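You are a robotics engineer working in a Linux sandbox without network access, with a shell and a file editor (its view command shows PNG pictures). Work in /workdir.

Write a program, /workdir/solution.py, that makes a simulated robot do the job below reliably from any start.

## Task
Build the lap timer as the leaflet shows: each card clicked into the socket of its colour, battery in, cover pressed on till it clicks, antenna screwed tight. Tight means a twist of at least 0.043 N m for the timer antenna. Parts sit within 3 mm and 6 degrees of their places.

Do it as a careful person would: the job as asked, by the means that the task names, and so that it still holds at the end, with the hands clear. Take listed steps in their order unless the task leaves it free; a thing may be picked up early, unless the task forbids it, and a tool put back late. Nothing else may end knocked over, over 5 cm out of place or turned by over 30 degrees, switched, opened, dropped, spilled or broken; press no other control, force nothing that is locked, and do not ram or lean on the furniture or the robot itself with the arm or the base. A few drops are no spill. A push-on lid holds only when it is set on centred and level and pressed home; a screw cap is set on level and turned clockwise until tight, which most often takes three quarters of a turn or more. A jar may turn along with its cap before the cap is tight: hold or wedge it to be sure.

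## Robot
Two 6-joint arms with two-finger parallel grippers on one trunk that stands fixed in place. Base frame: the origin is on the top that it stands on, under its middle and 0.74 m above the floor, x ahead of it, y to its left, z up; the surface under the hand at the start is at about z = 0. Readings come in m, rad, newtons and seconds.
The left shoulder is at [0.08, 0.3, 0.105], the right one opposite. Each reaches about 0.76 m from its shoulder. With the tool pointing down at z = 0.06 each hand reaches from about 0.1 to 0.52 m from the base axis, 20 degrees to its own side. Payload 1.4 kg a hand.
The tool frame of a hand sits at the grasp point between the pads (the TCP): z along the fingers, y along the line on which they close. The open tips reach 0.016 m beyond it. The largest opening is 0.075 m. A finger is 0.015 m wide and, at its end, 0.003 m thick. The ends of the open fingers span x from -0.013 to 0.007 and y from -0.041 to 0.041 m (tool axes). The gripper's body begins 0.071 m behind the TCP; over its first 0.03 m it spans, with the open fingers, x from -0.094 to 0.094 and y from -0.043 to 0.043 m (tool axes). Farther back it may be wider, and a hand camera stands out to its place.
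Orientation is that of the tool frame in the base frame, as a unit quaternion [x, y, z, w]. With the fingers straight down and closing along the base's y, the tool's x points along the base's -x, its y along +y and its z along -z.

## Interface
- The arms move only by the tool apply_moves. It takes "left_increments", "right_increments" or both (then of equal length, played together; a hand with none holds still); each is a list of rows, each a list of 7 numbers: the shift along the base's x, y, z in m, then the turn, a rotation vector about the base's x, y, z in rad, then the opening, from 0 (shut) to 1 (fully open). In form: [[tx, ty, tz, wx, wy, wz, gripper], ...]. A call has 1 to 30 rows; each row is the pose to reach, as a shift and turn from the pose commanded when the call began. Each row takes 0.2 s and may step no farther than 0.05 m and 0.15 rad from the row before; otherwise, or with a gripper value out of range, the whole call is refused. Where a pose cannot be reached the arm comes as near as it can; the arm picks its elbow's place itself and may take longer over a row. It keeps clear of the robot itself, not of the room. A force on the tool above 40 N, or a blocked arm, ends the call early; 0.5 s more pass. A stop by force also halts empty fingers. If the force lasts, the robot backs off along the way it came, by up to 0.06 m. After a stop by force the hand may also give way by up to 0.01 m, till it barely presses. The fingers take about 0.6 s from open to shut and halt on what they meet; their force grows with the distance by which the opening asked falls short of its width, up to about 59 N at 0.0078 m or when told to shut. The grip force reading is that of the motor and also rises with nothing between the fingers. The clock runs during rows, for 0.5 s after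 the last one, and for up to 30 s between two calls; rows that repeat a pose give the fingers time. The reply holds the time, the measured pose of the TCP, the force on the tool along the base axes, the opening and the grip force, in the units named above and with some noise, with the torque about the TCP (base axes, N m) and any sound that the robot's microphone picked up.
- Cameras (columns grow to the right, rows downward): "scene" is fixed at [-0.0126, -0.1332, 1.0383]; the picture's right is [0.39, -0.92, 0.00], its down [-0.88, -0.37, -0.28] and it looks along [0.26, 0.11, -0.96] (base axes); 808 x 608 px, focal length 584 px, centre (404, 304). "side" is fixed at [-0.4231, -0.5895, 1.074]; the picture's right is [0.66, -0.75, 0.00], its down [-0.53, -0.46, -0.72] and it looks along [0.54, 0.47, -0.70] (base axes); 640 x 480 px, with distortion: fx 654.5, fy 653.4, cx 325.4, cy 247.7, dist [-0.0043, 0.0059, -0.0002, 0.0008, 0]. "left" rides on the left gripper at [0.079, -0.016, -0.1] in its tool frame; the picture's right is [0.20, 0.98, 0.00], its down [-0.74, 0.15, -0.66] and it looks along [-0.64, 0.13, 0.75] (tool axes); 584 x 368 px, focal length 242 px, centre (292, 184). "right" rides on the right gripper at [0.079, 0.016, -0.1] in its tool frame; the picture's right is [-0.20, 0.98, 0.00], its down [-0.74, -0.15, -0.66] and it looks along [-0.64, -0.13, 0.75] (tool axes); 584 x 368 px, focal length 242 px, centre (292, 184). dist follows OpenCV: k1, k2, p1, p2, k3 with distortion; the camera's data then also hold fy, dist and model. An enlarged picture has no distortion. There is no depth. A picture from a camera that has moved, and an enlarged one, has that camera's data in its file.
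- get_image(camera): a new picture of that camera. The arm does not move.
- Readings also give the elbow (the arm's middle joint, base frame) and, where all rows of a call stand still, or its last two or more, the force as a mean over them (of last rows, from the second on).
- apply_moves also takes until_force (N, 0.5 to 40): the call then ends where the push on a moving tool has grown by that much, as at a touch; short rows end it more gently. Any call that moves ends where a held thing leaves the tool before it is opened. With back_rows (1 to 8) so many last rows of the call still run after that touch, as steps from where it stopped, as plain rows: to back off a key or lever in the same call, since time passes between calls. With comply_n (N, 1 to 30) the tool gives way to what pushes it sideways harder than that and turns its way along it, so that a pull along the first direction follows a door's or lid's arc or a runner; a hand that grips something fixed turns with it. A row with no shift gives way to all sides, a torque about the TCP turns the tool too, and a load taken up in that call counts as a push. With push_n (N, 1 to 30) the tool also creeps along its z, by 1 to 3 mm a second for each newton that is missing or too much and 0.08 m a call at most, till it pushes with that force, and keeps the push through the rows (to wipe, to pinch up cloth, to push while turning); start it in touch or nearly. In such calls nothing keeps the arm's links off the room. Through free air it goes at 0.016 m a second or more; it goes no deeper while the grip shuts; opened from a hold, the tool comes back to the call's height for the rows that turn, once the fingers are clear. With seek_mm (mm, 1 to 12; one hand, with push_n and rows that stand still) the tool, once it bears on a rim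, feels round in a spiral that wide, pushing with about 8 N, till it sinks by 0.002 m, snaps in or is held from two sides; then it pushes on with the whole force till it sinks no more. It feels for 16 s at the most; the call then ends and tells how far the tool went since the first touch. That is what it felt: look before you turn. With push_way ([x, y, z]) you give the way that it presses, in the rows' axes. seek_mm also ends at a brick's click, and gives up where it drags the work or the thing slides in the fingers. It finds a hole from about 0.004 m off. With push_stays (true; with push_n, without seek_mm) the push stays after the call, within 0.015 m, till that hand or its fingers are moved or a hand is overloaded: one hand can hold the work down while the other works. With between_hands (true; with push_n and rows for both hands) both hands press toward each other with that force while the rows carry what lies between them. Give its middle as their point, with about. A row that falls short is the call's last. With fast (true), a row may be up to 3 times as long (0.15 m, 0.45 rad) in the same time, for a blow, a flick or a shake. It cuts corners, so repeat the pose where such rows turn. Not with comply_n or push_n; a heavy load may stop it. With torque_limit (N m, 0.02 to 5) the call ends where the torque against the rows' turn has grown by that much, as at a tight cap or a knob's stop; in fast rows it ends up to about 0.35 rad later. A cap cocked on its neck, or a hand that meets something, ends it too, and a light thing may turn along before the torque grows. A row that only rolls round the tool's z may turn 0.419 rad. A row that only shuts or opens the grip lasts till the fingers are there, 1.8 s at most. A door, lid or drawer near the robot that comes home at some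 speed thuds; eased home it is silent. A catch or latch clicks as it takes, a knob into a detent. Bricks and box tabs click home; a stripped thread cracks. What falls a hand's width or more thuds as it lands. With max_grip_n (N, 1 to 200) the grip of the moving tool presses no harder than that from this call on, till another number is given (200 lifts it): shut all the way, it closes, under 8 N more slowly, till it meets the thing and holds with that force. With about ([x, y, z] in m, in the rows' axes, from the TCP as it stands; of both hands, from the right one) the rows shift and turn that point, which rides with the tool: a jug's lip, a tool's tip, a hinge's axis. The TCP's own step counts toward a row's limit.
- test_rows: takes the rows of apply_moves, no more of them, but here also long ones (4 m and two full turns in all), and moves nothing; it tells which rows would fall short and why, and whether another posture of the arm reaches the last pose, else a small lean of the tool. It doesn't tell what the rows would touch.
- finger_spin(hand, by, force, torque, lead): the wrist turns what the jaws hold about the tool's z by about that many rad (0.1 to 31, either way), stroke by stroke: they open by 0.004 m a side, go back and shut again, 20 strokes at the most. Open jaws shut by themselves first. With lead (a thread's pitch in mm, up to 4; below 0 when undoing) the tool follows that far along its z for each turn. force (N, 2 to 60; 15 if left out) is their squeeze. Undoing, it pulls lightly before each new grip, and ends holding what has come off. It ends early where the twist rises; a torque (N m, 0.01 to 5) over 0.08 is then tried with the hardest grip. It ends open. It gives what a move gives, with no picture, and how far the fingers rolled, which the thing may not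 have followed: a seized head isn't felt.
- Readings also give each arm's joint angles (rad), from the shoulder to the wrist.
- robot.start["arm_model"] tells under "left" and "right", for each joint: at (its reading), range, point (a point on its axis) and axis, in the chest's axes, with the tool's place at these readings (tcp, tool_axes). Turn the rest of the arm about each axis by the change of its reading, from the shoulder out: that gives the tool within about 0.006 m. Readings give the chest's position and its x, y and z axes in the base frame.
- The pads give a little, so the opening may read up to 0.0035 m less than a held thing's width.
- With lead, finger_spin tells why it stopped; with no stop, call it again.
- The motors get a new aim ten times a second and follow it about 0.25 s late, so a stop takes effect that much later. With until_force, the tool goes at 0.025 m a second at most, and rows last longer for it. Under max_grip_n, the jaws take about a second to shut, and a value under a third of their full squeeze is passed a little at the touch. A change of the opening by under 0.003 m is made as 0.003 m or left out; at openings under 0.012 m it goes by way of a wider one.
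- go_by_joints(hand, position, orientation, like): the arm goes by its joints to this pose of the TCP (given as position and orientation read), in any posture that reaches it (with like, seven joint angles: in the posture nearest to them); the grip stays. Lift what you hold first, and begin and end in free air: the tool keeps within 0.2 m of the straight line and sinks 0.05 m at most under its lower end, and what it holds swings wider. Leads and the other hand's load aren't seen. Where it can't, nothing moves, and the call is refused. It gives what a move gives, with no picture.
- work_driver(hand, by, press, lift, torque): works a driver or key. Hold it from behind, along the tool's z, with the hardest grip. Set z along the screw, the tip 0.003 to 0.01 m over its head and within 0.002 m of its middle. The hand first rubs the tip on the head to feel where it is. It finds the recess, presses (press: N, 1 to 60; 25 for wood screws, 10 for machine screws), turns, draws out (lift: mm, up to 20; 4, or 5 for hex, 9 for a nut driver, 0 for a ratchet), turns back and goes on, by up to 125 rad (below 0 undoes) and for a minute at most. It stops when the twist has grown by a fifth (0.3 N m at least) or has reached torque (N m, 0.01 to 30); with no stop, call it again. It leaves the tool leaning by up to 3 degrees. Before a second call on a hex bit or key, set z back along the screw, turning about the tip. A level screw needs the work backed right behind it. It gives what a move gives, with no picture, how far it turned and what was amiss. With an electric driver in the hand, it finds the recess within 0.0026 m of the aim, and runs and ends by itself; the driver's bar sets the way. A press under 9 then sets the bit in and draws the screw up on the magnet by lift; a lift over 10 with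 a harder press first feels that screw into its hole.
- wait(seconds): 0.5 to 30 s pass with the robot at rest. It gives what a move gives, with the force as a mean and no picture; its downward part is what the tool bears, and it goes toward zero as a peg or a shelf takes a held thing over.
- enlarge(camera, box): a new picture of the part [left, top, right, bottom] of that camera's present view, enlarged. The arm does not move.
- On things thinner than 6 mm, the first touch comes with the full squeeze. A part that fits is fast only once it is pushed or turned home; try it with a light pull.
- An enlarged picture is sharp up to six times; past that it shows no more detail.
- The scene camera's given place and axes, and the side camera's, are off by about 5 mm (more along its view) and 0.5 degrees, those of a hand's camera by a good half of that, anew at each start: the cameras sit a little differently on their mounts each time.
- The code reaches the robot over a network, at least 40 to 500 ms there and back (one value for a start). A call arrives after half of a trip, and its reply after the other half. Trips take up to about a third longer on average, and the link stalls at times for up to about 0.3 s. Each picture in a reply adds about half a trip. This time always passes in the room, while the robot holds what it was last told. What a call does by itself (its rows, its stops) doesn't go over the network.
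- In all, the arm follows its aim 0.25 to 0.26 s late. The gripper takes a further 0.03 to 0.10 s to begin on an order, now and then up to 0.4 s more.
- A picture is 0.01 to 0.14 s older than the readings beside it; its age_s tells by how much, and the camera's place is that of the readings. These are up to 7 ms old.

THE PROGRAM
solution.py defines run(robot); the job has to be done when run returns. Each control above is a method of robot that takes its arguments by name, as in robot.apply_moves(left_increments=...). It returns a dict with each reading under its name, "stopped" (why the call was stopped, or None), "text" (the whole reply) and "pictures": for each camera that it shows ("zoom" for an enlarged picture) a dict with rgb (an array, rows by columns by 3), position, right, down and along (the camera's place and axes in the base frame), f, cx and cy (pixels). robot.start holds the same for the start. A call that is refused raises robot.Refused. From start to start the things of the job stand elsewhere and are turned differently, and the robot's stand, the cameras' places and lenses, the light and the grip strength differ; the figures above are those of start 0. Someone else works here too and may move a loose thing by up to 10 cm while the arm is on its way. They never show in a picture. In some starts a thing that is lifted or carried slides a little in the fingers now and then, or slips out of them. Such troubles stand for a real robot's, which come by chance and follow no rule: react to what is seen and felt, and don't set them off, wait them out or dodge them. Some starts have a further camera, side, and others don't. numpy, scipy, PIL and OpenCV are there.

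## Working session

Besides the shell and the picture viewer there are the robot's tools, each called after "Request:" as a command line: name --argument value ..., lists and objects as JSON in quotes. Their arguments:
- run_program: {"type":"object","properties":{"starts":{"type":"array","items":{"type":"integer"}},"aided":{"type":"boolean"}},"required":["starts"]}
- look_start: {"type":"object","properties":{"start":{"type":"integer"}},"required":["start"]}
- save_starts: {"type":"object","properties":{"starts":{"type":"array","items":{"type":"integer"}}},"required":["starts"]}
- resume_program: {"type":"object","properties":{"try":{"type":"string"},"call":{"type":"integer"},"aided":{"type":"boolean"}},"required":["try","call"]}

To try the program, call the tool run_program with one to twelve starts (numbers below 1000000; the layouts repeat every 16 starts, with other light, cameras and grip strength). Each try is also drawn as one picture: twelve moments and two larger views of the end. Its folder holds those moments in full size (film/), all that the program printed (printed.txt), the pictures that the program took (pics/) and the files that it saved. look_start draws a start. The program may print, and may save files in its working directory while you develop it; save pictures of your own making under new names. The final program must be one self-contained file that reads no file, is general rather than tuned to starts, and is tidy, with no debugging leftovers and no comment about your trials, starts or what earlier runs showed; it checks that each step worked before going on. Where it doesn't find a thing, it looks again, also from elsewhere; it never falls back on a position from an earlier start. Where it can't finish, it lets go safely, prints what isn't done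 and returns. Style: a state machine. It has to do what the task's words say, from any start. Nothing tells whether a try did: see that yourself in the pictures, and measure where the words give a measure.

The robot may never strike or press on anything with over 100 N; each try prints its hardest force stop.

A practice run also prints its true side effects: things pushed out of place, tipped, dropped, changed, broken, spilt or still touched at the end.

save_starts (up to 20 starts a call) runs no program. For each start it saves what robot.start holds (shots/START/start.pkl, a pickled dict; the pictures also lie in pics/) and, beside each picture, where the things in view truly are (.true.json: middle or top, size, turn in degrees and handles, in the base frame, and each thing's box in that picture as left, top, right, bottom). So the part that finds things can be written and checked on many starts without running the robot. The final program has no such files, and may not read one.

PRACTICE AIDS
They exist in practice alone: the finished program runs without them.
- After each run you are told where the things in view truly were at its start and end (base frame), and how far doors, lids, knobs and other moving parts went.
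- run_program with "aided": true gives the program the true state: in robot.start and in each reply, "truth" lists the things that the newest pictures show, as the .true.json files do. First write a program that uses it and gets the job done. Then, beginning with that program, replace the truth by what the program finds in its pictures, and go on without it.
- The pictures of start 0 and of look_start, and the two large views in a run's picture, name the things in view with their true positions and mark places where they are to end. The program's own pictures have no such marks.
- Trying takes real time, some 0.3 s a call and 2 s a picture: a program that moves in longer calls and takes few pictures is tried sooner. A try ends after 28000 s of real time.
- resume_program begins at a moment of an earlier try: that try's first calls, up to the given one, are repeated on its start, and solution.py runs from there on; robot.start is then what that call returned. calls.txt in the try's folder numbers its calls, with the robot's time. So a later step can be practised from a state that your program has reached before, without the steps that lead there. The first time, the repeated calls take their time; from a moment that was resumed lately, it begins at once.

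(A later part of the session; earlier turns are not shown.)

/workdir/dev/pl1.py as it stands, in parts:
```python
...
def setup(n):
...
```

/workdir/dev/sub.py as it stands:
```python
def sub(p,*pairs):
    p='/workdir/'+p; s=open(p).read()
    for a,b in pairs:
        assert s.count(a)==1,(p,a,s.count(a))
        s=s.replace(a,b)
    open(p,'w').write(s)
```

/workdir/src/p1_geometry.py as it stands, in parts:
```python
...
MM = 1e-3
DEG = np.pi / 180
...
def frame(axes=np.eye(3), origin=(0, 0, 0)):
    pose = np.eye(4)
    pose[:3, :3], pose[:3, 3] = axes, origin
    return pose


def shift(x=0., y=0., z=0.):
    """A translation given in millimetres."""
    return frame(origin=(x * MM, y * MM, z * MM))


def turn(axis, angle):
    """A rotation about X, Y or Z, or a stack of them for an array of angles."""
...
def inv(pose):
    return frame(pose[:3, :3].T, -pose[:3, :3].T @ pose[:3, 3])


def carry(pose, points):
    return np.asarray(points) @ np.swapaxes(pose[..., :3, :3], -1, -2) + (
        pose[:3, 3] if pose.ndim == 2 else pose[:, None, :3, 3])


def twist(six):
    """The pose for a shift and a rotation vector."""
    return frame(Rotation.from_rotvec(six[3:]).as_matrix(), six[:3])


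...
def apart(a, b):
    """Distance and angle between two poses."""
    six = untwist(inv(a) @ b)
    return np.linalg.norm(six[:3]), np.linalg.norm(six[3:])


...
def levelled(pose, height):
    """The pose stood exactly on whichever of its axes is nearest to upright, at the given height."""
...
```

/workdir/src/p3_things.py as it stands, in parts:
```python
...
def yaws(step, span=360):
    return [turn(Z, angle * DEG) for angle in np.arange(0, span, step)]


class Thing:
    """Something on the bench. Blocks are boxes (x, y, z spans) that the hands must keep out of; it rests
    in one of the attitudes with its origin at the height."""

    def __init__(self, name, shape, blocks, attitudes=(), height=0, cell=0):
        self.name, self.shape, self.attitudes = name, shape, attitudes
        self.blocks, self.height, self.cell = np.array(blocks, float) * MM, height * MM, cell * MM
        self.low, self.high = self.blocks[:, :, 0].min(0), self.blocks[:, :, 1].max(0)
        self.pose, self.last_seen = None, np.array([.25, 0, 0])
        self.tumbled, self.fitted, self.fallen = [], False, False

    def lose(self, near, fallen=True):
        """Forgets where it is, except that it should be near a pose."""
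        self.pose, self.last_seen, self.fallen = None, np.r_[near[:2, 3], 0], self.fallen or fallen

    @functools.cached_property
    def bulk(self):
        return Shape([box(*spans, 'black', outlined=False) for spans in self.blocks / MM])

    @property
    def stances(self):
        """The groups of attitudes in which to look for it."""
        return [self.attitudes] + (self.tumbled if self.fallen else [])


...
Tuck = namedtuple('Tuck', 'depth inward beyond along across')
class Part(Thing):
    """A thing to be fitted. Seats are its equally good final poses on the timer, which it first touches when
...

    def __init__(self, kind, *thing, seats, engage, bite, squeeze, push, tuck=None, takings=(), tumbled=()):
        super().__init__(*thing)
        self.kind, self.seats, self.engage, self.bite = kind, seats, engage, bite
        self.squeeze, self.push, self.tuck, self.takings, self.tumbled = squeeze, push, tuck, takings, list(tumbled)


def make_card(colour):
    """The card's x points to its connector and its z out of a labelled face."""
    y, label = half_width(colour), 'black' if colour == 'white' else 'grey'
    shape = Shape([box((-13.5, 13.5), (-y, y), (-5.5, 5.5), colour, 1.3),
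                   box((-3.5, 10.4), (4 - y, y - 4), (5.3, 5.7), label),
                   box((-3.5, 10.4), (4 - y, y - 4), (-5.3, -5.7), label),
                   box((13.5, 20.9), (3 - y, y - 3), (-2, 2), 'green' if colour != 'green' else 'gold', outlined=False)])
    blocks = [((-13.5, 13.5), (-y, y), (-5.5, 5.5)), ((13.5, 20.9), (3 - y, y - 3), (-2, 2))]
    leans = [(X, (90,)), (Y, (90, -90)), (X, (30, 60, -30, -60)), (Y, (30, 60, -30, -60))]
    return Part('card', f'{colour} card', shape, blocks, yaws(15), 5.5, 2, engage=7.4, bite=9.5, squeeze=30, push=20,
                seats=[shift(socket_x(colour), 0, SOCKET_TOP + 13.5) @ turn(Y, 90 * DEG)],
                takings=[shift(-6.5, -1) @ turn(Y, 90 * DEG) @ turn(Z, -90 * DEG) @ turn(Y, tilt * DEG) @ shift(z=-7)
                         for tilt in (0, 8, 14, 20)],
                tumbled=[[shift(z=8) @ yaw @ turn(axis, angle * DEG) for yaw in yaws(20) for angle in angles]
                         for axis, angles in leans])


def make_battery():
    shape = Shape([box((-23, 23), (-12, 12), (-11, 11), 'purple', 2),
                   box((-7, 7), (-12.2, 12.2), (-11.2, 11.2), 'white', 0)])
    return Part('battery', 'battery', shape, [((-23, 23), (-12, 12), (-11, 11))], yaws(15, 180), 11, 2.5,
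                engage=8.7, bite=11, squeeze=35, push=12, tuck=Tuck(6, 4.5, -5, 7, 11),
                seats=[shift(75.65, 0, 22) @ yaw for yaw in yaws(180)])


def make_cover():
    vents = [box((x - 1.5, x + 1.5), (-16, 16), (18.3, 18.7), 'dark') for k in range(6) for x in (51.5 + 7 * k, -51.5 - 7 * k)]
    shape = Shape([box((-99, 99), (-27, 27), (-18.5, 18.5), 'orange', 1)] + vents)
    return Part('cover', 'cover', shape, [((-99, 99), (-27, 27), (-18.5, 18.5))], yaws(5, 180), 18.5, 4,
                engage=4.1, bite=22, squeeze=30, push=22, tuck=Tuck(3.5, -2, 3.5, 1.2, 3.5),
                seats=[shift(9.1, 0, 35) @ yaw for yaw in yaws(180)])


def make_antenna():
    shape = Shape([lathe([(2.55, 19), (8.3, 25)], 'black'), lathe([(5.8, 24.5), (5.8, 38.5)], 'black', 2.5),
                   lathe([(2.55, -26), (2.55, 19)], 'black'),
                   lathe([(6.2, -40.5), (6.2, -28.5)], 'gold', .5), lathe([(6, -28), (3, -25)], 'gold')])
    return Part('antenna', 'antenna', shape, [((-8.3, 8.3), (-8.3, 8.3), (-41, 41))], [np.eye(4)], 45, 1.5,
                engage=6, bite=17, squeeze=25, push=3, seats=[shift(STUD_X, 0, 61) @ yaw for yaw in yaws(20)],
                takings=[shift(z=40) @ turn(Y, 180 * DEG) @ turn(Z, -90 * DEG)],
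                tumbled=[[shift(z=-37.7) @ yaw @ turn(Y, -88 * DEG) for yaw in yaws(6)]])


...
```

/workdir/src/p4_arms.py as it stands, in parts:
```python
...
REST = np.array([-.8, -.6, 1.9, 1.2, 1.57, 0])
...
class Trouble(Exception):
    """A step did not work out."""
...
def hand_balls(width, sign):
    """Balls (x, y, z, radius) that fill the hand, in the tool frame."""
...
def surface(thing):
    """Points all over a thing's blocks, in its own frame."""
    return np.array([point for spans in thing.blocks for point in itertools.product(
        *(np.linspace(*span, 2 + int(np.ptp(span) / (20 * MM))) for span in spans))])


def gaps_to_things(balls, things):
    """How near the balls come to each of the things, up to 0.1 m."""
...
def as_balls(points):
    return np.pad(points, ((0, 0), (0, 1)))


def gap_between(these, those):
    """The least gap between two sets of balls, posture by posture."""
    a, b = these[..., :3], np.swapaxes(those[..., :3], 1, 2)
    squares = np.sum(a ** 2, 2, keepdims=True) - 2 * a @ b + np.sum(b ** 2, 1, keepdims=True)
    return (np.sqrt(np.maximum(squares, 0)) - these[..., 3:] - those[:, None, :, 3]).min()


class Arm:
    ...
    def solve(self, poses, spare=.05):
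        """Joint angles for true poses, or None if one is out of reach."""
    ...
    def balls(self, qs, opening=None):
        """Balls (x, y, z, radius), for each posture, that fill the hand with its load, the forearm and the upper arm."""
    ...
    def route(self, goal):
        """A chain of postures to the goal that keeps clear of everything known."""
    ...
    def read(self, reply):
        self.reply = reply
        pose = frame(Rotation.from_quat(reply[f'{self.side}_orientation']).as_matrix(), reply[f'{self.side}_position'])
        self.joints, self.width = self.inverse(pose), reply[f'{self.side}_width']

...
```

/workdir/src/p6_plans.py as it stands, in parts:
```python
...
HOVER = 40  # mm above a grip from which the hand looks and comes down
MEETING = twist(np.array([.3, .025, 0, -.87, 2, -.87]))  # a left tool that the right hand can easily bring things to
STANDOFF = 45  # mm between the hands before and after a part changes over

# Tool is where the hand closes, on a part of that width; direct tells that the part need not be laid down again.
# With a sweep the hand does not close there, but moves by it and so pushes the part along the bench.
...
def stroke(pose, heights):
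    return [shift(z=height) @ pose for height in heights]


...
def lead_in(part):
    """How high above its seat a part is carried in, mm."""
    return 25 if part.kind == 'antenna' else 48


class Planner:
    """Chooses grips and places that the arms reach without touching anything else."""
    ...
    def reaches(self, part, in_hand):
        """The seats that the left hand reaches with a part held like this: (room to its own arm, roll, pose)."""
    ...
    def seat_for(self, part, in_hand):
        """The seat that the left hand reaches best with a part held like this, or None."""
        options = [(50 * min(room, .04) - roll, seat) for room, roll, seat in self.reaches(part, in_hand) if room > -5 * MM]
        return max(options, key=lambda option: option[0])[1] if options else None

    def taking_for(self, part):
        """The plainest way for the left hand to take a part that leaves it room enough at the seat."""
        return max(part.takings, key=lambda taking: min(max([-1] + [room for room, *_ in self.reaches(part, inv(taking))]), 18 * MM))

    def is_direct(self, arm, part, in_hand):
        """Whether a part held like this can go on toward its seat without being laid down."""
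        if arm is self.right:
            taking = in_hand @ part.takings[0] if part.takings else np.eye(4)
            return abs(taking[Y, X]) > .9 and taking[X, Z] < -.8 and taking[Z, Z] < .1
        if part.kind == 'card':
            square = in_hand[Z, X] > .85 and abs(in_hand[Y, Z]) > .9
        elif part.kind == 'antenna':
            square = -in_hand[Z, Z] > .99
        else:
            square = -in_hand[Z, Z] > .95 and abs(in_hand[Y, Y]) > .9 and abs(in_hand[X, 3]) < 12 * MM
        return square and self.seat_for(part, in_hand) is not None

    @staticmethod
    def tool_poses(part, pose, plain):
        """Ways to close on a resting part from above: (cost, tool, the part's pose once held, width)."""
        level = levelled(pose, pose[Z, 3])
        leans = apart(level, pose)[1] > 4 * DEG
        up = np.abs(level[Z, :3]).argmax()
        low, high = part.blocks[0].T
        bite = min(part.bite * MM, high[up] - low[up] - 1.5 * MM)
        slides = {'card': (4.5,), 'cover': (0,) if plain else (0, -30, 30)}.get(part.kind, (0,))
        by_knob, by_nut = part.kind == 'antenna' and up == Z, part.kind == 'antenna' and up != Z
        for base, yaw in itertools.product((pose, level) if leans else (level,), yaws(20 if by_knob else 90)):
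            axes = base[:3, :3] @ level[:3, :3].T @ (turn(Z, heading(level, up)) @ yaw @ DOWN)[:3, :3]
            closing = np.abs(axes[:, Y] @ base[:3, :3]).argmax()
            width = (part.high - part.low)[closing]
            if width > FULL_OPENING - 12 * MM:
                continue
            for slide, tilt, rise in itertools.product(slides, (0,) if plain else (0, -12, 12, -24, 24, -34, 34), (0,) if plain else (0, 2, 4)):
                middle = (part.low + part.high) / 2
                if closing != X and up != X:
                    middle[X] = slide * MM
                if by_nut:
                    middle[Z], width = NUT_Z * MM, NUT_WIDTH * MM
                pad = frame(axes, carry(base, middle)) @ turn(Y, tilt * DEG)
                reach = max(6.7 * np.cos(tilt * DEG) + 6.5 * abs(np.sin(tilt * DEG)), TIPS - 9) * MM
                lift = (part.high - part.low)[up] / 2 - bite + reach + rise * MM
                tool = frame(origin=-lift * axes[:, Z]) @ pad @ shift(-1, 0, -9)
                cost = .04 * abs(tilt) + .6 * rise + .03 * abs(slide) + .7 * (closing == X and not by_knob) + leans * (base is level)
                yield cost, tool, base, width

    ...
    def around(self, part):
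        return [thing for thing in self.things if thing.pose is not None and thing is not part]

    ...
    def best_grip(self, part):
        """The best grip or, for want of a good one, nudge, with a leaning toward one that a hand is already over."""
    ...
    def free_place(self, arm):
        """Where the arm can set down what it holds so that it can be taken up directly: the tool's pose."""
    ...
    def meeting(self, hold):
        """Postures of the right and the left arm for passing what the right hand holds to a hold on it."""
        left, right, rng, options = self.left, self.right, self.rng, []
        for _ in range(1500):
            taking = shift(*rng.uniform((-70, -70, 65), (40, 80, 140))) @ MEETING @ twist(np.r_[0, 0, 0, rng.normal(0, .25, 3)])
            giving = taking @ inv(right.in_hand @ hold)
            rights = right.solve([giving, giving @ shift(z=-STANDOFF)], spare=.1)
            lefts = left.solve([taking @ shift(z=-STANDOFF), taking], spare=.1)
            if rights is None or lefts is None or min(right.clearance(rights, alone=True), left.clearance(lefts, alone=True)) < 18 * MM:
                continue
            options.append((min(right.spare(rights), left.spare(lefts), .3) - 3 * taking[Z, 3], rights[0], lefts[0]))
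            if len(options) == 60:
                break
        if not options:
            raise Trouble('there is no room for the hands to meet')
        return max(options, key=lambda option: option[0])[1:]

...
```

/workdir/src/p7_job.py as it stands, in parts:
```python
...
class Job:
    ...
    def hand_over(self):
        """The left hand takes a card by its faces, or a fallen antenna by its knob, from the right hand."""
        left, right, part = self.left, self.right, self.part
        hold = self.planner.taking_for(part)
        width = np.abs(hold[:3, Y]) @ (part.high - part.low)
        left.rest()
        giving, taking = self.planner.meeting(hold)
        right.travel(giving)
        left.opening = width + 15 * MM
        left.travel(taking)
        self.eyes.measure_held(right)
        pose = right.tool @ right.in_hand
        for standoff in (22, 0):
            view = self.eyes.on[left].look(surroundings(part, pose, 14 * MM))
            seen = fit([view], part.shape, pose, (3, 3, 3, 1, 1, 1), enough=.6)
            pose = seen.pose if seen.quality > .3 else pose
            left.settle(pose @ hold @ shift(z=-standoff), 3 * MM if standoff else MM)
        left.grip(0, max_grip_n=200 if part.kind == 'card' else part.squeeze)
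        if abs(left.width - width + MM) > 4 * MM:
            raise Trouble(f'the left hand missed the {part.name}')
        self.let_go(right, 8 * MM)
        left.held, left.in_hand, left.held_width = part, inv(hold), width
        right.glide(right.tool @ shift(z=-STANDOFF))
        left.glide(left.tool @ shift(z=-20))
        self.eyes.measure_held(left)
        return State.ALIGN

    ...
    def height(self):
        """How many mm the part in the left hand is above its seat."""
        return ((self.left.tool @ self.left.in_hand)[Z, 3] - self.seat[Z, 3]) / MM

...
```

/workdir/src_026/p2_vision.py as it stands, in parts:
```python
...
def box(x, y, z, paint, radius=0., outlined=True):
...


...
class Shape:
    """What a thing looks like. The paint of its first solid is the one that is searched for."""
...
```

```bash
cd /workdir; cp -r src src_027; cat > /tmp/e1.py <<'EOF'
exec(open('dev/sub.py').read())
sub('src/p3_things.py',
("""    shape = Shape([box((-23, 23), (-12, 12), (-11, 11), 'purple', 2),
                   box((-7, 7), (-12.2, 12.2), (-11.2, 11.2), 'white', 0)])
    return Part('battery', 'battery', shape, [((-23, 23), (-12, 12), (-11, 11))], yaws(15, 180), 11, 2.5,
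                engage=8.7, bite=11, squeeze=35, push=12, tuck=Tuck(6, 4.5, -5, 7, 11),
                seats=[shift(75.65, 0, 22) @ yaw for yaw in yaws(180)])
""","""    \"\"\"Its white band goes over the top, but not round the bottom.\"\"\"
    shape = Shape([box((-23, 23), (-12, 12), (-11, 11), 'purple', 2),
                   box((-7, 7), (-12.2, 12.2), (-7.3, 11.2), 'white', 0)])
    return Part('battery', 'battery', shape, [((-23, 23), (-12, 12), (-11, 11))], yaws(15, 180), 11, 2.5,
                engage=8.7, bite=11, squeeze=35, push=12, tuck=Tuck(6, 4.5, -5, 7, 11),
                seats=[shift(75.65, 0, 22) @ yaw for yaw in yaws(180)], takings=from_above(7),
                tumbled=[rolled(X, 90, 1, 15), rolled(X, 180, 0, 15), rolled(Y, 90, 12, 15)])
"""),
("""    shape = Shape([box((-99, 99), (-27, 27), (-18.5, 18.5), 'orange', 1)] + vents)
""","""    hollow = box((-96.8, 96.8), (-24.8, 24.8), (-18.7, -18.3), 'dark')
    shape = Shape([box((-99, 99), (-27, 27), (-18.5, 18.5), 'orange', 1), hollow] + vents)
"""),
("""                seats=[shift(9.1, 0, 35) @ yaw for yaw in yaws(180)])
""","""                seats=[shift(9.1, 0, 35) @ yaw for yaw in yaws(180)], takings=from_above(3.5),
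                tumbled=[rolled(X, 90, 8.5, 5), rolled(X, 180, 0, 5)])
"""),
("""tumbled=[[shift(z=-37.7) @ yaw @ turn(Y, -88 * DEG) for yaw in yaws(6)]])""","""tumbled=[rolled(Y, -88, -37.7, 6)])"""),
("""                tumbled=[[shift(z=8) @ yaw @ turn(axis, angle * DEG) for yaw in yaws(20) for angle in angles]
                         for axis, angles in leans])""","""                tumbled=[[attitude for angle in angles for attitude in rolled(axis, angle, 8, 20)] for axis, angles in leans])"""),
("""class Thing:
""","""def rolled(axis, angle, rise, step):
    \"\"\"Attitudes, a step apart in heading, of a thing that has rolled about one of its axes and so risen by some mm.\"\"\"
    return [shift(z=rise) @ yaw @ turn(axis, angle * DEG) for yaw in yaws(step)]


def from_above(height):
    \"\"\"Tool poses on a part that close across it, with the pads' middle at a height.\"\"\"
    return [shift(z=height) @ yaw @ turn(Y, (180 + tilt) * DEG) @ shift(-1, 0, -9) for tilt in (0, 12, -12) for yaw in yaws(180)]


class Thing:
"""))
EOF
python3 /tmp/e1.py; cd dev; cat > tk.py <<'EOF'
from pl1 import *
def room(part,in_hand,width,taking):
    w=np.abs(taking[:3,Y])@(part.high-part.low)
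    giver=hand_balls(width,-1)[None]; taker=hand_balls(w+15*MM,1)
    return gap_between(giver,np.c_[carry(in_hand@taking,taker[:,:3]),taker[:,3]][None])/MM
for part in [make_card('red'),make_antenna(),make_battery(),make_cover()]:
    part.fallen=True
    for k,st in enumerate(part.stances):
        if part.kind=='card' and k>2: continue
        pose=shift(z=part.height/MM)@st[0]
        print(part.name,'stance',k)
        seen=set()
        for cost,tool,base,width in Planner.tool_poses(part,pose,False):
            ih=inv(tool)@base
            t=ih@part.takings[0]; old=abs(t[Y,X])>.9 and t[X,Z]<-.8 and t[Z,Z]<.1
            rs=np.array([room(part,ih,width,t) for t in part.takings])
            if (old or rs.max()>-1) and tool[2,3]-0 < 1 :
                key=tuple((ih[:3,:3].ravel()*10).round())+(round(ih[0,3]/.02),)
                if key in seen: continue
                seen.add(key)
                print('   cost %.1f old %d'%(cost,old),'closing',np.abs(ih[1,:3]).argmax(),'tilt %.0f'%(np.arcsin(tool[2,0])/DEG),'org',(ih[:3,3]/MM).round(),rs.round(0))
        if k==0 and part.kind!='card':
            for cost,tool,base,width in Planner.tool_poses(part,pose,True):
                print('  plain',(inv(base)@tool)[:3,3]/MM); break
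    print([(t[:3,3]/MM).round(1) for t in part.takings[:2]])
EOF
OMP_NUM_THREADS=1 python3 tk.py
```

```text
red card stance 0
   cost 0.1 old 1 closing 1 tilt -0 org [ 6.  0. 12.] [7. 6. 5. 4.]
   cost 0.6 old 0 closing 1 tilt -12 org [ 6.  0. 12.] [5. 4. 3. 1.]
   cost 0.6 old 1 closing 1 tilt 12 org [ 5.  0. 14.] [7. 6. 5. 5.]
   cost 1.1 old 0 closing 1 tilt -24 org [ 7.  0. 12.] [ 3.  2.  1. -1.]
   cost 1.1 old 1 closing 1 tilt 24 org [ 3.  0. 15.] [7. 6. 6. 6.]
   cost 1.5 old 0 closing 1 tilt -34 org [ 8.  0. 11.] [-3. -1. -2. -2.]
   cost 1.5 old 1 closing 1 tilt 34 org [ 2.  0. 16.] [7. 6. 6. 6.]
   cost 1.3 old 0 closing 1 tilt -0 org [-4.  0. 14.] [-0. -2. -3. -3.]
   cost 0.6 old 0 closing 1 tilt -12 org [-3.  0. 14.] [ 2. -1. -2. -3.]
   cost 1.1 old 0 closing 1 tilt -24 org [-1.  0. 15.] [ 3.  2.  1. -1.]
   cost 1.5 old 0 closing 1 tilt -34 org [ 0.  0. 16.] [5. 4. 3. 1.]
red card stance 1
   cost 0.1 old 0 closing 2 tilt -0 org [ 6.  0. 22.] [  5.  -2.  -9. -11.]
   cost 0.6 old 0 closing 2 tilt 12 org [ 3.  0. 23.] [5. 5. 5. 1.]
   cost 1.1 old 0 closing 2 tilt 24 org [-1.  0. 24.] [6. 5. 5. 5.]
   cost 1.5 old 0 closing 2 tilt 34 org [-3.  0. 24.] [6. 6. 6. 5.]
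   cost 2.0 old 0 closing 0 tilt -0 org [ 1.  4. 24.] [ 0. -2. -4. -5.]
   cost 1.3 old 0 closing 0 tilt -12 org [ 4.  4. 22.] [ 2.  0. -1. -4.]
   cost 3.7 old 0 closing 0 tilt 12 org [-3.  4. 26.] [-0. -2. -3. -4.]
   cost 1.8 old 0 closing 0 tilt -24 org [ 7.  4. 22.] [ 3.  2.  0. -4.]
   cost 2.2 old 0 closing 0 tilt -34 org [ 9.  4. 21.] [ 3.  0. -2. -6.]
   cost 3.4 old 0 closing 0 tilt -34 org [10.  4. 23.] [ 4.  1. -1. -5.]
   cost 0.1 old 0 closing 2 tilt -0 org [-4.  0. 22.] [ -0. -17. -29. -37.]
   cost 0.6 old 0 closing 2 tilt -12 org [-1.  0. 23.] [  5.   5.  -4. -16.]
   cost 1.1 old 0 closing 2 tilt -24 org [ 3.  0. 24.] [6. 5. 5. 5.]
   cost 1.5 old 0 closing 2 tilt -34 org [ 5.  0. 24.] [6. 6. 6. 5.]
   cost 2.0 old 0 closing 0 tilt -0 org [ 1. -4. 24.] [ 0. -2. -4. -5.]
   cost 1.3 old 0 closing 0 tilt -12 org [ 4. -4. 22.] [ 2.  0. -1. -4.]
   cost 3.7 old 0 closing 0 tilt 12 org [-3. -4. 26.] [-0. -2. -3. -4.]
   cost 1.8 old 0 closing 0 tilt -24 org [ 7. -4. 22.] [ 3.  2.  0. -4.]
   cost 2.2 old 0 closing 0 tilt -34 org [ 9. -4. 21.] [ 3.  0. -2. -6.]
   cost 3.4 old 0 closing 0 tilt -34 org [10. -4. 23.] [ 4.  1. -1. -5.]
red card stance 2
[array([-13.5,  -1. ,  -0. ]), array([-13.4,  -0. ,  -0. ])]
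antenna stance 0
  plain [ 1.  0. 40.]
antenna stance 1
   cost 0.0 old 0 closing 1 tilt -0 org [-34.   0.   9.] [24.]
   cost 0.5 old 0 closing 1 tilt -12 org [-33.   0.  17.] [35.]
   cost 0.5 old 0 closing 1 tilt 12 org [-33.   0.   3.] [13.]
   cost 1.0 old 0 closing 1 tilt -24 org [-30.   0.  25.] [44.]
   cost 1.0 old 0 closing 1 tilt 24 org [-31.   0.  -3.] [2.]
   cost 1.4 old 0 closing 1 tilt -34 org [-26.   0.  30.] [48.]
   cost 0.0 old 1 closing 1 tilt -0 org [36. -0.  9.] [51.]
   cost 0.5 old 0 closing 1 tilt -12 org [35. -0.  3.] [37.]
   cost 0.5 old 1 closing 1 tilt 12 org [35. -0. 17.] [53.]
   cost 1.0 old 0 closing 1 tilt -24 org [33. -0. -3.] [10.]
   cost 1.0 old 1 closing 1 tilt 24 org [32. -0. 25.] [53.]
   cost 1.4 old 1 closing 1 tilt 34 org [28. -0. 30.] [52.]
[array([ 0.,  0., 40.])]
battery stance 0
  plain [ 1.  0. 16.]
battery stance 1
   cost 0.7 old 1 closing 0 tilt -0 org [ 1. -0. 17.] [10. 10.  7.  7. 12. 12.]
   cost 1.2 old 0 closing 0 tilt -12 org [ 3. -0. 18.] [ 9.  9.  5.  5. 11. 11.]
   cost 1.2 old 1 closing 0 tilt 12 org [-1. -0. 18.] [12. 12.  9.  9. 14. 14.]
   cost 1.7 old 0 closing 0 tilt -24 org [ 5. -0. 18.] [ 6.  6.  2.  2. 10. 10.]
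   cost 1.7 old 1 closing 0 tilt 24 org [-3. -0. 18.] [13. 13. 10. 10. 14. 14.]
   cost 2.1 old 0 closing 0 tilt -34 org [ 7. -0. 17.] [ 4.  2. -0. -0.  3. -5.]
   cost 2.1 old 1 closing 0 tilt 34 org [-5. -0. 17.] [13. 13. 10. 10. 15. 15.]
   cost 0.7 old 0 closing 0 tilt -0 org [ 1.  0. 17.] [ 1.  1. -4. -4.  6.  6.]
   cost 1.2 old 0 closing 0 tilt -12 org [ 3. -0. 18.] [4. 4. 0. 0. 8. 8.]
   cost 1.2 old 0 closing 0 tilt 12 org [-1. -0. 18.] [-4. -4. -6. -6.  1.  1.]
   cost 1.7 old 0 closing 0 tilt -24 org [ 5.  0. 18.] [ 7.  7.  3.  3. 10. 10.]
   cost 2.1 old 0 closing 0 tilt -34 org [ 7. -0. 17.] [ 8.  8.  5.  5. 11. 11.]
battery stance 2
   cost 0.0 old 0 closing 1 tilt -0 org [ 1.  0. 16.] [5. 5. 5. 5. 5. 5.]
   cost 0.5 old 0 closing 1 tilt -12 org [ 3.  0. 17.] [5. 5. 5. 5. 5. 5.]
   cost 0.5 old 0 closing 1 tilt 12 org [-1.  0. 17.] [5. 5. 5. 5. 5. 5.]
   cost 1.0 old 0 closing 1 tilt -24 org [ 5.  0. 17.] [5. 5. 5. 5. 5. 5.]
   cost 1.0 old 0 closing 1 tilt 24 org [-3.  0. 17.] [5. 5. 5. 5. 5. 5.]
   cost 1.4 old 0 closing 1 tilt -34 org [ 6.  0. 17.] [5. 5. 5. 5. 5. 5.]
   cost 1.4 old 0 closing 1 tilt 34 org [-4.  0. 17.] [5. 5. 5. 5. 5. 5.]
   cost 0.7 old 0 closing 0 tilt -0 org [ 1. -0. 16.] [20. 20. 19. 19. 21. 21.]
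   cost 1.2 old 0 closing 0 tilt -12 org [ 3. -0. 17.] [21. 21. 19. 19. 21. 21.]
   cost 1.2 old 0 closing 0 tilt 12 org [-1. -0. 17.] [20. 20. 19. 19. 20. 20.]
   cost 1.7 old 0 closing 0 tilt -24 org [ 5. -0. 17.] [21. 21. 20. 20. 21. 21.]
   cost 1.7 old 0 closing 0 tilt 24 org [-3.  0. 17.] [19. 19. 18. 18. 19. 19.]
   cost 2.1 old 0 closing 0 tilt -34 org [ 6.  0. 17.] [22. 22. 21. 21. 22. 22.]
   cost 2.1 old 0 closing 0 tilt 34 org [-4. -0. 17.] [18. 18. 17. 17. 18. 18.]
   cost 0.0 old 0 closing 1 tilt -0 org [ 1.  0. 16.] [5. 5. 5. 5. 5. 5.]
   cost 0.5 old 0 closing 1 tilt -12 org [ 3. -0. 17.] [5. 5. 5. 5. 5. 5.]
   cost 0.5 old 0 closing 1 tilt 12 org [-1.  0. 17.] [5. 5. 5. 5. 5. 5.]
   cost 1.0 old 0 closing 1 tilt -24 org [ 5. -0. 17.] [5. 5. 5. 5. 5. 5.]
   cost 1.0 old 0 closing 1 tilt 24 org [-3.  0. 17.] [5. 5. 5. 5. 5. 5.]
   cost 1.4 old 0 closing 1 tilt -34 org [ 6.  0. 17.] [5. 5. 5. 5. 5. 5.]
   cost 1.4 old 0 closing 1 tilt 34 org [-4.  0. 17.] [5. 5. 5. 5. 5. 5.]
   cost 0.7 old 0 closing 0 tilt -0 org [ 1.  0. 16.] [20. 20. 19. 19. 21. 21.]
   cost 1.2 old 0 closing 0 tilt -12 org [ 3. -0. 17.] [21. 21. 19. 19. 21. 21.]
   cost 1.2 old 0 closing 0 tilt 12 org [-1. -0. 17.] [20. 20. 19. 19. 20. 20.]
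   cost 1.7 old 0 closing 0 tilt -24 org [ 5. -0. 17.] [21. 21. 20. 20. 21. 21.]
   cost 1.7 old 0 closing 0 tilt 24 org [-3. -0. 17.] [19. 19. 18. 18. 19. 19.]
   cost 2.1 old 0 closing 0 tilt -34 org [ 6. -0. 17.] [22. 22. 21. 21. 22. 22.]
   cost 2.1 old 0 closing 0 tilt 34 org [-4. -0. 17.] [18. 18. 17. 17. 18. 18.]
battery stance 3
   cost 0.0 old 0 closing 2 tilt -0 org [ 1. -0. 28.] [15.  8. 15.  5. 14. 10.]
   cost 0.5 old 0 closing 2 tilt -12 org [ 5. -0. 28.] [15. 11. 16.  8. 14. 12.]
   cost 0.5 old 0 closing 2 tilt 12 org [-3.  0. 28.] [14.  6. 15.  2. 13.  9.]
   cost 1.0 old 0 closing 2 tilt -24 org [ 9.  0. 28.] [16. 11. 16. 10. 15. 12.]
   cost 2.2 old 0 closing 2 tilt -24 org [10. -0. 30.] [17. 12. 18. 11. 16. 13.]
   cost 1.0 old 0 closing 2 tilt 24 org [-7.  0. 28.] [13.  4. 14. -0. 12.  7.]
   cost 1.4 old 0 closing 2 tilt -34 org [13.  0. 27.] [17. 11. 17.  7. 16. 13.]
   cost 1.4 old 0 closing 2 tilt 34 org [-11.   0.  27.] [11.  1. 12. -2. 10.  5.]
   cost 0.0 old 0 closing 1 tilt -0 org [ 1. -0. 28.] [  8.   6.   8.  -2. -21.   6.]
   cost 0.5 old 0 closing 1 tilt -12 org [ 5. -0. 28.] [-20.  -3.   8. -13. -32.   7.]
   cost 0.5 old 0 closing 1 tilt 12 org [-3.  0. 28.] [9. 6. 9. 6. 8. 8.]
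   cost 1.0 old 0 closing 1 tilt 24 org [-7.  0. 28.] [ 9.  7.  9.  6. 10.  8.]
   cost 1.4 old 0 closing 1 tilt 34 org [-11.   0.  27.] [ 9.  8.  8.  6. 10.  8.]
   cost 0.0 old 0 closing 2 tilt -0 org [ 1.  0. 28.] [15.  8. 15.  5. 14. 10.]
   cost 0.5 old 0 closing 2 tilt -12 org [ 5. -0. 28.] [15. 11. 16.  8. 14. 12.]
   cost 0.5 old 0 closing 2 tilt 12 org [-3. -0. 28.] [14.  6. 15.  2. 13.  9.]
   cost 1.0 old 0 closing 2 tilt -24 org [ 9. -0. 28.] [16. 11. 16. 10. 15. 12.]
   cost 2.2 old 0 closing 2 tilt -24 org [10. -0. 30.] [17. 12. 18. 11. 16. 13.]
   cost 1.0 old 0 closing 2 tilt 24 org [-7. -0. 28.] [13.  4. 14. -0. 12.  7.]
   cost 1.4 old 0 closing 2 tilt -34 org [13. -0. 27.] [17. 11. 17.  7. 16. 13.]
   cost 1.4 old 0 closing 2 tilt 34 org [-11.   0.  27.] [11.  1. 12. -2. 10.  5.]
   cost 0.0 old 0 closing 1 tilt -0 org [ 1. -0. 28.] [  8.   2.   8. -22. -18.   6.]
   cost 0.5 old 0 closing 1 tilt -12 org [ 5. -0. 28.] [9. 6. 8. 1. 5. 7.]
   cost 0.5 old 0 closing 1 tilt 12 org [-3.  0. 28.] [-14. -22.   8. -34. -25.   4.]
   cost 1.0 old 0 closing 1 tilt -24 org [ 9.  0. 28.] [ 9.  7.  9.  6. 10.  8.]
   cost 2.2 old 0 closing 1 tilt -24 org [10. -0. 30.] [11.  8. 10.  7. 11. 10.]
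   cost 1.4 old 0 closing 1 tilt -34 org [13.  0. 27.] [ 9.  8.  8.  6. 10.  8.]
[array([ 1.,  0., 16.]), array([-1.,  0., 16.])]
cover stance 0
  plain [ 1.   0.  12.5]
cover stance 1
   cost 1.0 old 0 closing 2 tilt 24 org [-5.  0. 22.] [-6. -4. -9. -0. -5. -6.]
   cost 1.4 old 0 closing 2 tilt 34 org [-7.  0. 21.] [-5. -0. -8.  3. -4. -4.]
   cost 1.4 old 0 closing 2 tilt -12 org [-26.   0.  28.] [-0. -4.  3. -6. -2. -3.]
   cost 1.9 old 0 closing 2 tilt -24 org [-21.   0.  34.] [ 7. -3. 11. -6.  3. -3.]
   cost 2.3 old 0 closing 2 tilt -34 org [-16.   0.  38.] [12. -4. 16. -5.  8.  1.]
   cost 0.9 old 0 closing 2 tilt -0 org [31.  0. 21.] [-3. 15. -5. 19.  2. 11.]
   cost 1.4 old 0 closing 2 tilt -12 org [33.  0. 15.] [-6.  9. -8. 13. -2.  5.]
   cost 1.4 old 0 closing 2 tilt 12 org [28.  0. 28.] [-1. 20. -7. 23.  7. 16.]
   cost 1.9 old 0 closing 2 tilt -24 org [34.  0.  9.] [-3.  3. -4.  7. -4. -2.]
   cost 1.9 old 0 closing 2 tilt 24 org [23.  0. 34.] [ 3. 23. -4. 26. 11. 19.]
   cost 2.3 old 0 closing 2 tilt -34 org [34.  0.  4.] [-6. -2. -7.  1. -6. -6.]
   cost 2.3 old 0 closing 2 tilt 34 org [18.  0. 38.] [ 6. 25. -3. 27. 14. 21.]
   cost 1.0 old 0 closing 2 tilt 24 org [-5.  0. 22.] [-4. -6. -0. -9. -6. -5.]
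   cost 1.4 old 0 closing 2 tilt 34 org [-7.  0. 21.] [-0. -5.  3. -8. -4. -4.]
   cost 0.9 old 0 closing 2 tilt -0 org [31. -0. 21.] [15. -3. 19. -5. 11.  2.]
   cost 1.4 old 0 closing 2 tilt -12 org [33. -0. 15.] [ 9. -6. 13. -8.  5. -2.]
   cost 1.4 old 0 closing 2 tilt 12 org [28. -0. 28.] [20. -1. 23. -7. 16.  7.]
   cost 1.9 old 0 closing 2 tilt -24 org [34. -0.  9.] [ 3. -3.  7. -4. -2. -4.]
   cost 1.9 old 0 closing 2 tilt 24 org [23. -0. 34.] [23.  3. 26. -4. 19. 11.]
   cost 2.3 old 0 closing 2 tilt -34 org [34. -0.  4.] [-2. -6.  1. -7. -6. -6.]
   cost 2.3 old 0 closing 2 tilt 34 org [18. -0. 38.] [25.  6. 27. -3. 21. 14.]
   cost 1.4 old 0 closing 2 tilt -12 org [-26.   0.  28.] [-4. -0. -6.  3. -3. -2.]
   cost 1.9 old 0 closing 2 tilt -24 org [-21.   0.  34.] [-3.  7. -6. 11. -3.  3.]
   cost 2.3 old 0 closing 2 tilt -34 org [-16.   0.  38.] [-4. 12. -5. 16.  1.  8.]
cover stance 2
   cost 0.0 old 0 closing 1 tilt -0 org [ 1.  0. 12.] [4. 4. 4. 4. 4. 4.]
   cost 0.5 old 0 closing 1 tilt -12 org [ 2.  0. 13.] [4. 4. 4. 4. 4. 4.]
   cost 0.5 old 0 closing 1 tilt 12 org [ 0.  0. 13.] [4. 4. 4. 4. 4. 4.]
   cost 1.0 old 0 closing 1 tilt -24 org [ 3.  0. 14.] [4. 4. 4. 4. 4. 4.]
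   cost 1.0 old 0 closing 1 tilt 24 org [-1.  0. 14.] [4. 4. 4. 4. 4. 4.]
   cost 1.4 old 0 closing 1 tilt -34 org [ 4.  0. 14.] [4. 4. 4. 4. 4. 4.]
   cost 1.4 old 0 closing 1 tilt 34 org [-2.  0. 14.] [4. 4. 4. 4. 4. 4.]
   cost 0.9 old 0 closing 1 tilt -0 org [-29.   0.  13.] [12. 11. 11.  9. 12. 11.]
   cost 1.4 old 0 closing 1 tilt -12 org [-27.   0.  20.] [14. 13. 14. 10. 15. 14.]
   cost 1.4 old 0 closing 1 tilt 12 org [-29.   0.   7.] [9. 9. 9. 9. 9. 9.]
   cost 3.8 old 0 closing 1 tilt 12 org [-30.   0.  11.] [12. 12. 12. 12. 12. 12.]
   cost 1.9 old 0 closing 1 tilt -24 org [-24.   0.  26.] [16. 13. 15. 11. 17. 14.]
   cost 1.9 old 0 closing 1 tilt 24 org [-29.   0.   2.] [6. 6. 7. 6. 6. 7.]
   cost 4.3 old 0 closing 1 tilt 24 org [-30.   0.   5.] [ 9.  9. 10.  9.  9. 10.]
   cost 2.3 old 0 closing 1 tilt -34 org [-21.   0.  30.] [16. 14. 15. 12. 17. 15.]
   cost 2.3 old 0 closing 1 tilt 34 org [-27.   0.  -3.] [4. 4. 4. 3. 3. 4.]
   cost 0.9 old 0 closing 1 tilt -0 org [31.  0. 12.] [12. 18. 10. 17. 14. 18.]
   cost 1.4 old 0 closing 1 tilt -12 org [31.  0.  7.] [13. 18. 10. 17. 16. 19.]
   cost 1.4 old 0 closing 1 tilt 12 org [29.  0. 20.] [13. 17. 11. 16. 14. 18.]
   cost 1.9 old 0 closing 1 tilt -24 org [31.  0.  2.] [15. 17. 11. 16. 16. 17.]
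   cost 1.9 old 0 closing 1 tilt 24 org [26.  0. 26.] [13. 17. 11. 16. 15. 17.]
   cost 2.3 old 0 closing 1 tilt -34 org [29.  0. -3.] [15. 15. 12. 15. 15. 16.]
   cost 3.5 old 0 closing 1 tilt -34 org [30.  0. -1.] [16. 16. 13. 16. 16. 17.]
   cost 2.3 old 0 closing 1 tilt 34 org [23.  0. 30.] [14. 16. 12. 16. 15. 17.]
   cost 0.0 old 0 closing 1 tilt -0 org [ 1. -0. 12.] [4. 4. 4. 4. 4. 4.]
   cost 0.5 old 0 closing 1 tilt -12 org [ 2. -0. 13.] [4. 4. 4. 4. 4. 4.]
   cost 0.5 old 0 closing 1 tilt 12 org [ 0.  0. 13.] [4. 4. 4. 4. 4. 4.]
   cost 1.0 old 0 closing 1 tilt -24 org [ 3. -0. 14.] [4. 4. 4. 4. 4. 4.]
   cost 1.0 old 0 closing 1 tilt 24 org [-1.  0. 14.] [4. 4. 4. 4. 4. 4.]
   cost 1.4 old 0 closing 1 tilt -34 org [ 4.  0. 14.] [4. 4. 4. 4. 4. 4.]
   cost 1.4 old 0 closing 1 tilt 34 org [-2.  0. 14.] [4. 4. 4. 4. 4. 4.]
   cost 0.9 old 0 closing 1 tilt -0 org [31. -0. 12.] [18. 12. 17. 10. 18. 14.]
   cost 1.4 old 0 closing 1 tilt -12 org [31. -0.  7.] [18. 13. 17. 10. 19. 16.]
   cost 1.4 old 0 closing 1 tilt 12 org [29. -0. 20.] [17. 13. 16. 11. 18. 14.]
   cost 1.9 old 0 closing 1 tilt -24 org [31. -0.  2.] [17. 15. 16. 11. 17. 16.]
   cost 1.9 old 0 closing 1 tilt 24 org [26. -0. 26.] [17. 13. 16. 11. 17. 15.]
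   cost 2.3 old 0 closing 1 tilt -34 org [29. -0. -3.] [15. 15. 15. 12. 16. 15.]
   cost 3.5 old 0 closing 1 tilt -34 org [30. -0. -1.] [16. 16. 16. 13. 17. 16.]
   cost 2.3 old 0 closing 1 tilt 34 org [23. -0. 30.] [16. 14. 16. 12. 17. 15.]
   cost 0.9 old 0 closing 1 tilt -0 org [-29.   0.  13.] [11. 12.  9. 11. 11. 12.]
   cost 1.4 old 0 closing 1 tilt -12 org [-27.   0.  20.] [13. 14. 10. 14. 14. 15.]
   cost 1.4 old 0 closing 1 tilt 12 org [-29.   0.   7.] [9. 9. 9. 9. 9. 9.]
   cost 3.8 old 0 closing 1 tilt 12 org [-30.   0.  11.] [12. 12. 12. 12. 12. 12.]
   cost 1.9 old 0 closing 1 tilt -24 org [-24.   0.  26.] [13. 16. 11. 15. 14. 17.]
   cost 1.9 old 0 closing 1 tilt 24 org [-29.   0.   2.] [6. 6. 6. 7. 7. 6.]
   cost 4.3 old 0 closing 1 tilt 24 org [-30.   0.   5.] [ 9.  9.  9. 10. 10.  9.]
   cost 2.3 old 0 closing 1 tilt -34 org [-21.   0.  30.] [14. 16. 12. 15. 15. 17.]
   cost 2.3 old 0 closing 1 tilt 34 org [-27.   0.  -3.] [4. 4. 3. 4. 4. 3.]
[array([ 1. ,  0. , 12.5]), array([-1. ,  0. , 12.5])]
```

```bash
cd /workdir; cat > /tmp/e2.py <<'EOF'
exec(open('dev/sub.py').read())
sub('src/p6_plans.py',
("""    def taking_for(self, part):
        \"\"\"The plainest way for the left hand to take a part that leaves it room enough at the seat.\"\"\"
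        return max(part.takings, key=lambda taking: min(max([-1] + [room for room, *_ in self.reaches(part, inv(taking))]), 18 * MM))
""","""    @staticmethod
    def takings_from(part, in_hand):
        \"\"\"The ways to take a part from the right hand in which the hands stand at least square to each other, and
        the fingers either cross or keep well apart.\"\"\"
        giver, found = hand_balls(part.width(in_hand[Y, :3]), -1), []
        for taking in part.takings:
            tool, taker = in_hand @ taking, hand_balls(part.width(taking[:3, Y]) + TAKING_PLAY, 1)
            if tool[Z, Z] < .1 and (abs(tool[Y, X]) > .9 and tool[X, Z] < -.8 or
                                    gap_between(giver[None], np.c_[carry(tool, taker[:, :3]), taker[:, 3]][None]) > 9 * MM):
                found.append(taking)
        return found

    def taking_for(self, part):
        \"\"\"The plainest way for the left hand to take a part that leaves it room enough at the seat.\"\"\"
        return max(self.takings_from(part, self.right.in_hand) or part.takings,
                   key=lambda taking: min(max([-1] + [room for room, *_ in self.reaches(part, inv(taking))]), 18 * MM))
"""),
("""            taking = in_hand @ part.takings[0] if part.takings else np.eye(4)
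            return abs(taking[Y, X]) > .9 and taking[X, Z] < -.8 and taking[Z, Z] < .1
""","""            return bool(self.takings_from(part, in_hand))
"""),
("""STANDOFF = 45  # mm between the hands before and after a part changes over
""","""STANDOFF = 45  # mm between the hands before and after a part changes over
TAKING_PLAY = 15 * MM  # how much wider than the part the left hand opens for that
"""),
("""        for _ in range(1500):
            taking = shift(*rng.uniform((-70, -70, 65), (40, 80, 140))) @ MEETING @ twist(np.r_[0, 0, 0, rng.normal(0, .25, 3)])
""","""        for attempt in range(9000):
            lean = rng.normal(0, .25 if attempt < 1500 else 1.2, 3)
            taking = shift(*rng.uniform((-70, -70, 65), (40, 80, 140))) @ MEETING @ twist(np.r_[0, 0, 0, lean])
"""),
("""            if len(options) == 60:
                break
""","""            if len(options) >= (60 if attempt < 1500 else 20):
                break
"""),
("""'cover': (0,) if plain else (0, -30, 30)}""","""'cover': (0, -30, 30)}"""),
)
sub('src/p3_things.py',
("""        self.squeeze, self.push, self.tuck, self.takings, self.tumbled = squeeze, push, tuck, takings, list(tumbled)
""","""        self.squeeze, self.push, self.tuck, self.takings, self.tumbled = squeeze, push, tuck, takings, tumbled

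    def width(self, direction):
        \"\"\"Its size along whichever of its axes is nearest to a direction.\"\"\"
        return (self.high - self.low)[np.abs(direction).argmax()]
"""),
("""seats, engage, bite, squeeze, push, tuck=None, takings=(), tumbled=()):""","""seats, engage, bite, squeeze, push, takings, tumbled, tuck=None):"""))
sub('src/p7_job.py',
("""        width = np.abs(hold[:3, Y]) @ (part.high - part.low)
""","""        width = part.width(hold[:3, Y])
"""),
("left.opening = width + 15 * MM","left.opening = width + TAKING_PLAY"),
("""The left hand takes a card by its faces, or a fallen antenna by its knob, from the right hand.""","""The left hand takes a card by its faces, or a part that has tumbled by its top, from the right hand."""))
EOF
python3 /tmp/e2.py; ./build.sh; cd dev; cat > mc.py <<'EOF'
from pl1 import *
# Monte Carlo: parts in random stances at random free places; plan until in the left hand
def trial(job,part,k,rng):
    pl=job.planner; pl.avoided=[]
    st=([part.attitudes]+part.tumbled)[k]
    for _ in range(1000):
        pose=frame(origin=(rng.uniform(.08,.45),rng.uniform(-.12,.42),part.height))@turn(Z,rng.uniform(0,6.3))@st[0]
        pose=levelled(pose,0); pose[Z,3]=-carry(pose,surface(part))[:,Z].min()
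        if min(gaps_to_things(as_balls(carry(pose,surface(part))),pl.around(part)))>.5*MM: break
    part.pose=pose; out=f'{part.name[:3]}{k} {(pose[:2,3]*1000).round()}'
    try:
        for n in range(6):
            g=pl.best_grip(part); arm=g.arm; out+=f' {arm.side[0].upper()}{g.score:.0f}'+('' if g.tool[2,2]<-.99 else 't')
            arm.opening=arm.width=g.opening; q=arm.solve([shift(z=HOVER)@g.tool])[0]; arm.route(q); arm.joints=q
            if g.sweep is not None: out+='N'; part.pose=frame(origin=g.sweep)@part.pose; arm.joints=REST; continue
            arm.held,arm.in_hand=part,g.in_hand; arm.opening=0; arm.width=g.width
            if g.direct: break
            tool=pl.free_place(arm); arm.route(arm.solve([shift(z=HOVER)@tool])[0]); part.pose=tool@g.in_hand; arm.held=None; arm.joints=REST
            if part.kind=='card' and abs(part.pose[Z,Z])<.9:
                part.pose=frame(origin=(*part.pose[:2,3],part.height))@turn(Z,rng.uniform(0,6.3))
        else: raise Trouble('endless')
        L,Rr=job.arms
        if arm is Rr:
            hold=pl.taking_for(part); t0=time.time(); a,b=pl.meeting(hold); out+=' meet %.1fs'%(time.time()-t0); Rr.route(a); Rr.joints=a; L.opening=L.width=part.width(hold[:3,Y])+.015; L.route(b); L.joints=b
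            out+=f' z{L.tool[Z,3]*1000:.0f} dir{L.tool[:3,Z].round(1)}'
            L.joints=L.solve([L.tool@shift(z=STANDOFF)])[0]; out+=' arms %.0f'%(1000*min(gap_between(L.balls(L.joints)[1],np.hstack(Rr.balls(a)[:2])),gap_between(np.hstack(L.balls(L.joints)[:2]),Rr.balls(a)[1])))
            Rr.held=None; Rr.opening=g.width+.016; Rr.joints=Rr.solve([Rr.tool@shift(z=-STANDOFF)])[0]; L.held,L.in_hand=part,inv(hold); L.opening=0; L.width=part.width(hold[:3,Y]); L.joints=L.solve([L.tool@shift(z=-20)])[0]
        seat=pl.seat_for(part,L.in_hand)
        if seat is None: raise Trouble("no seat")
        qs=L.solve(stroke(seat@inv(L.in_hand),(lead_in(part),0)),spare=0); Rr.route(REST); Rr.joints=REST; L.route(qs[0])
    except Trouble as e: out+=f' !!{e}'
    for a in job.arms: a.held=None; a.joints=REST
    return out
if __name__=='__main__':
    idx=int(sys.argv[1]); stances=eval(sys.argv[2])
    for n in map(int,sys.argv[3:]):
        job=setup(n); rng=np.random.default_rng(n+100*idx)
        for p in job.parts[:idx]: p.pose=job.timer.pose@p.seats[0]; p.fitted=True
        for k in stances:
            t0=time.time(); print(n,trial(job,job.parts[idx],k,rng),'%.0fs'%(time.time()-t0),flush=True)
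EOF
export OMP_NUM_THREADS=1; (timeout 500 python3 mc.py 5 '[1,2,3]' 0 1 2 3 4 5 > /tmp/a.txt 2>&1 &  timeout 500 python3 mc.py 6 '[1,2]' 0 1 2 3 4 5 6 7 > /tmp/b.txt 2>&1; wait); cat /tmp/a.txt /tmp/b.txt
```

```text
2013 solution.py
0 bat1 [290. 341.] L6 R9 meet 3.7s z101 dir[ 0.7 -0.5 -0.5] arms 97 7s
0 bat2 [196. 305.] L5 R9 meet 3.8s z132 dir[-0.1 -1.   0. ] arms 127 9s
0 bat3 [172. 119.] R10t meet 2.3s z109 dir[-0.3 -0.7 -0.6] arms 98 3s
1 bat1 [287. 345.] L6 R9 meet 3.5s z101 dir[ 0.7 -0.5 -0.5] arms 97 7s
1 bat2 [291. 302.] L6t R9 !!there is no room for the hands to meet 7s
1 bat3 [345. -40.] R10 meet 2.8s z127 dir[-0.1 -0.9 -0.4] arms 103 4s
2 bat1 [132.  84.] R8t meet 3.5s z101 dir[ 0.7 -0.5 -0.5] arms 123 5s
2 bat2 [350. 384.] L6 R9 !!there is no room for the hands to meet 6s
2 bat3 [237.  23.] R10 meet 1.1s z125 dir[ 0.3 -0.6 -0.7] arms 94 2s
3 bat1 [232.  14.] R9 !!there is no room for the hands to meet 3s
3 bat2 [443. -78.] R8t !!there is no room for the hands to meet 4s
3 bat3 [299. 178.] R9t meet 2.4s z121 dir[-0.2 -0.7 -0.7] arms 101 3s
4 bat1 [  85. -107.] R8t meet 3.7s z107 dir[-0.1 -0.8 -0.6] arms 123 6s
4 bat2 [345. 369.] L6 R9 meet 3.6s z132 dir[-0.1 -1.   0. ] arms 127 8s
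4 bat3 [401. 387.] L6 R10 meet 1.1s z125 dir[ 0.3 -0.6 -0.7] arms 94 4s
5 bat1 [395. 260.] L-0N L6 R9 meet 3.4s z101 dir[ 0.7 -0.5 -0.5] arms 97 12s
5 bat2 [450. 301.] L-1tN L6t R9 !!there is no room for the hands to meet 8s
5 bat3 [109.  57.] R9t meet 1.5s z120 dir[-0.  -0.6 -0.8] arms 112 3s
0 cov1 [ 159. -117.] R9 meet 2.9s z102 dir[ 0.2 -0.6 -0.8] arms 115 5s
0 cov2 [406. 284.] L4t R9 !!there is no room for the hands to meet 7s
1 cov1 [373. 354.] L6 R9 meet 2.0s z102 dir[ 0.2 -0.6 -0.8] arms 115 7s
1 cov2 [297. 367.] L6 R9 !!there is no room for the hands to meet 7s
2 cov1 [196. 408.] L6 R9 meet 2.1s z102 dir[ 0.2 -0.6 -0.8] arms 115 7s
2 cov2 [218. -50.] R9 !!there is no room for the hands to meet 4s
3 cov1 [197. -25.] R9 meet 1.3s z107 dir[-0.1 -0.7 -0.7] arms 115 3s
3 cov2 [359.  58.] R9 !!there is no room for the hands to meet 3s
4 cov1 [ 166. -116.] R9 meet 1.5s z132 dir[-0.4 -0.6 -0.7] arms 115 4s
4 cov2 [172. 359.] L5 R9 !!there is no room for the hands to meet 16s
5 cov1 [259. -79.] R9 meet 1.6s z124 dir[-0.2 -0.8 -0.5] arms 115 3s
5 cov2 [247. -46.] R9 !!there is no room for the hands to meet 4s
6 cov1 [241. -68.] R9 meet 2.7s z124 dir[-0.2 -0.8 -0.5] arms 115 5s
6 cov2 [203. 253.] R7t !!there is no room for the hands to meet 4s
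7 cov1 [84. 25.] R8t meet 3.7s z147 dir[-0.1 -0.9 -0.5] arms 115 8s
7 cov2 [168.  24.] R9 !!there is no room for the hands to meet 4s
```

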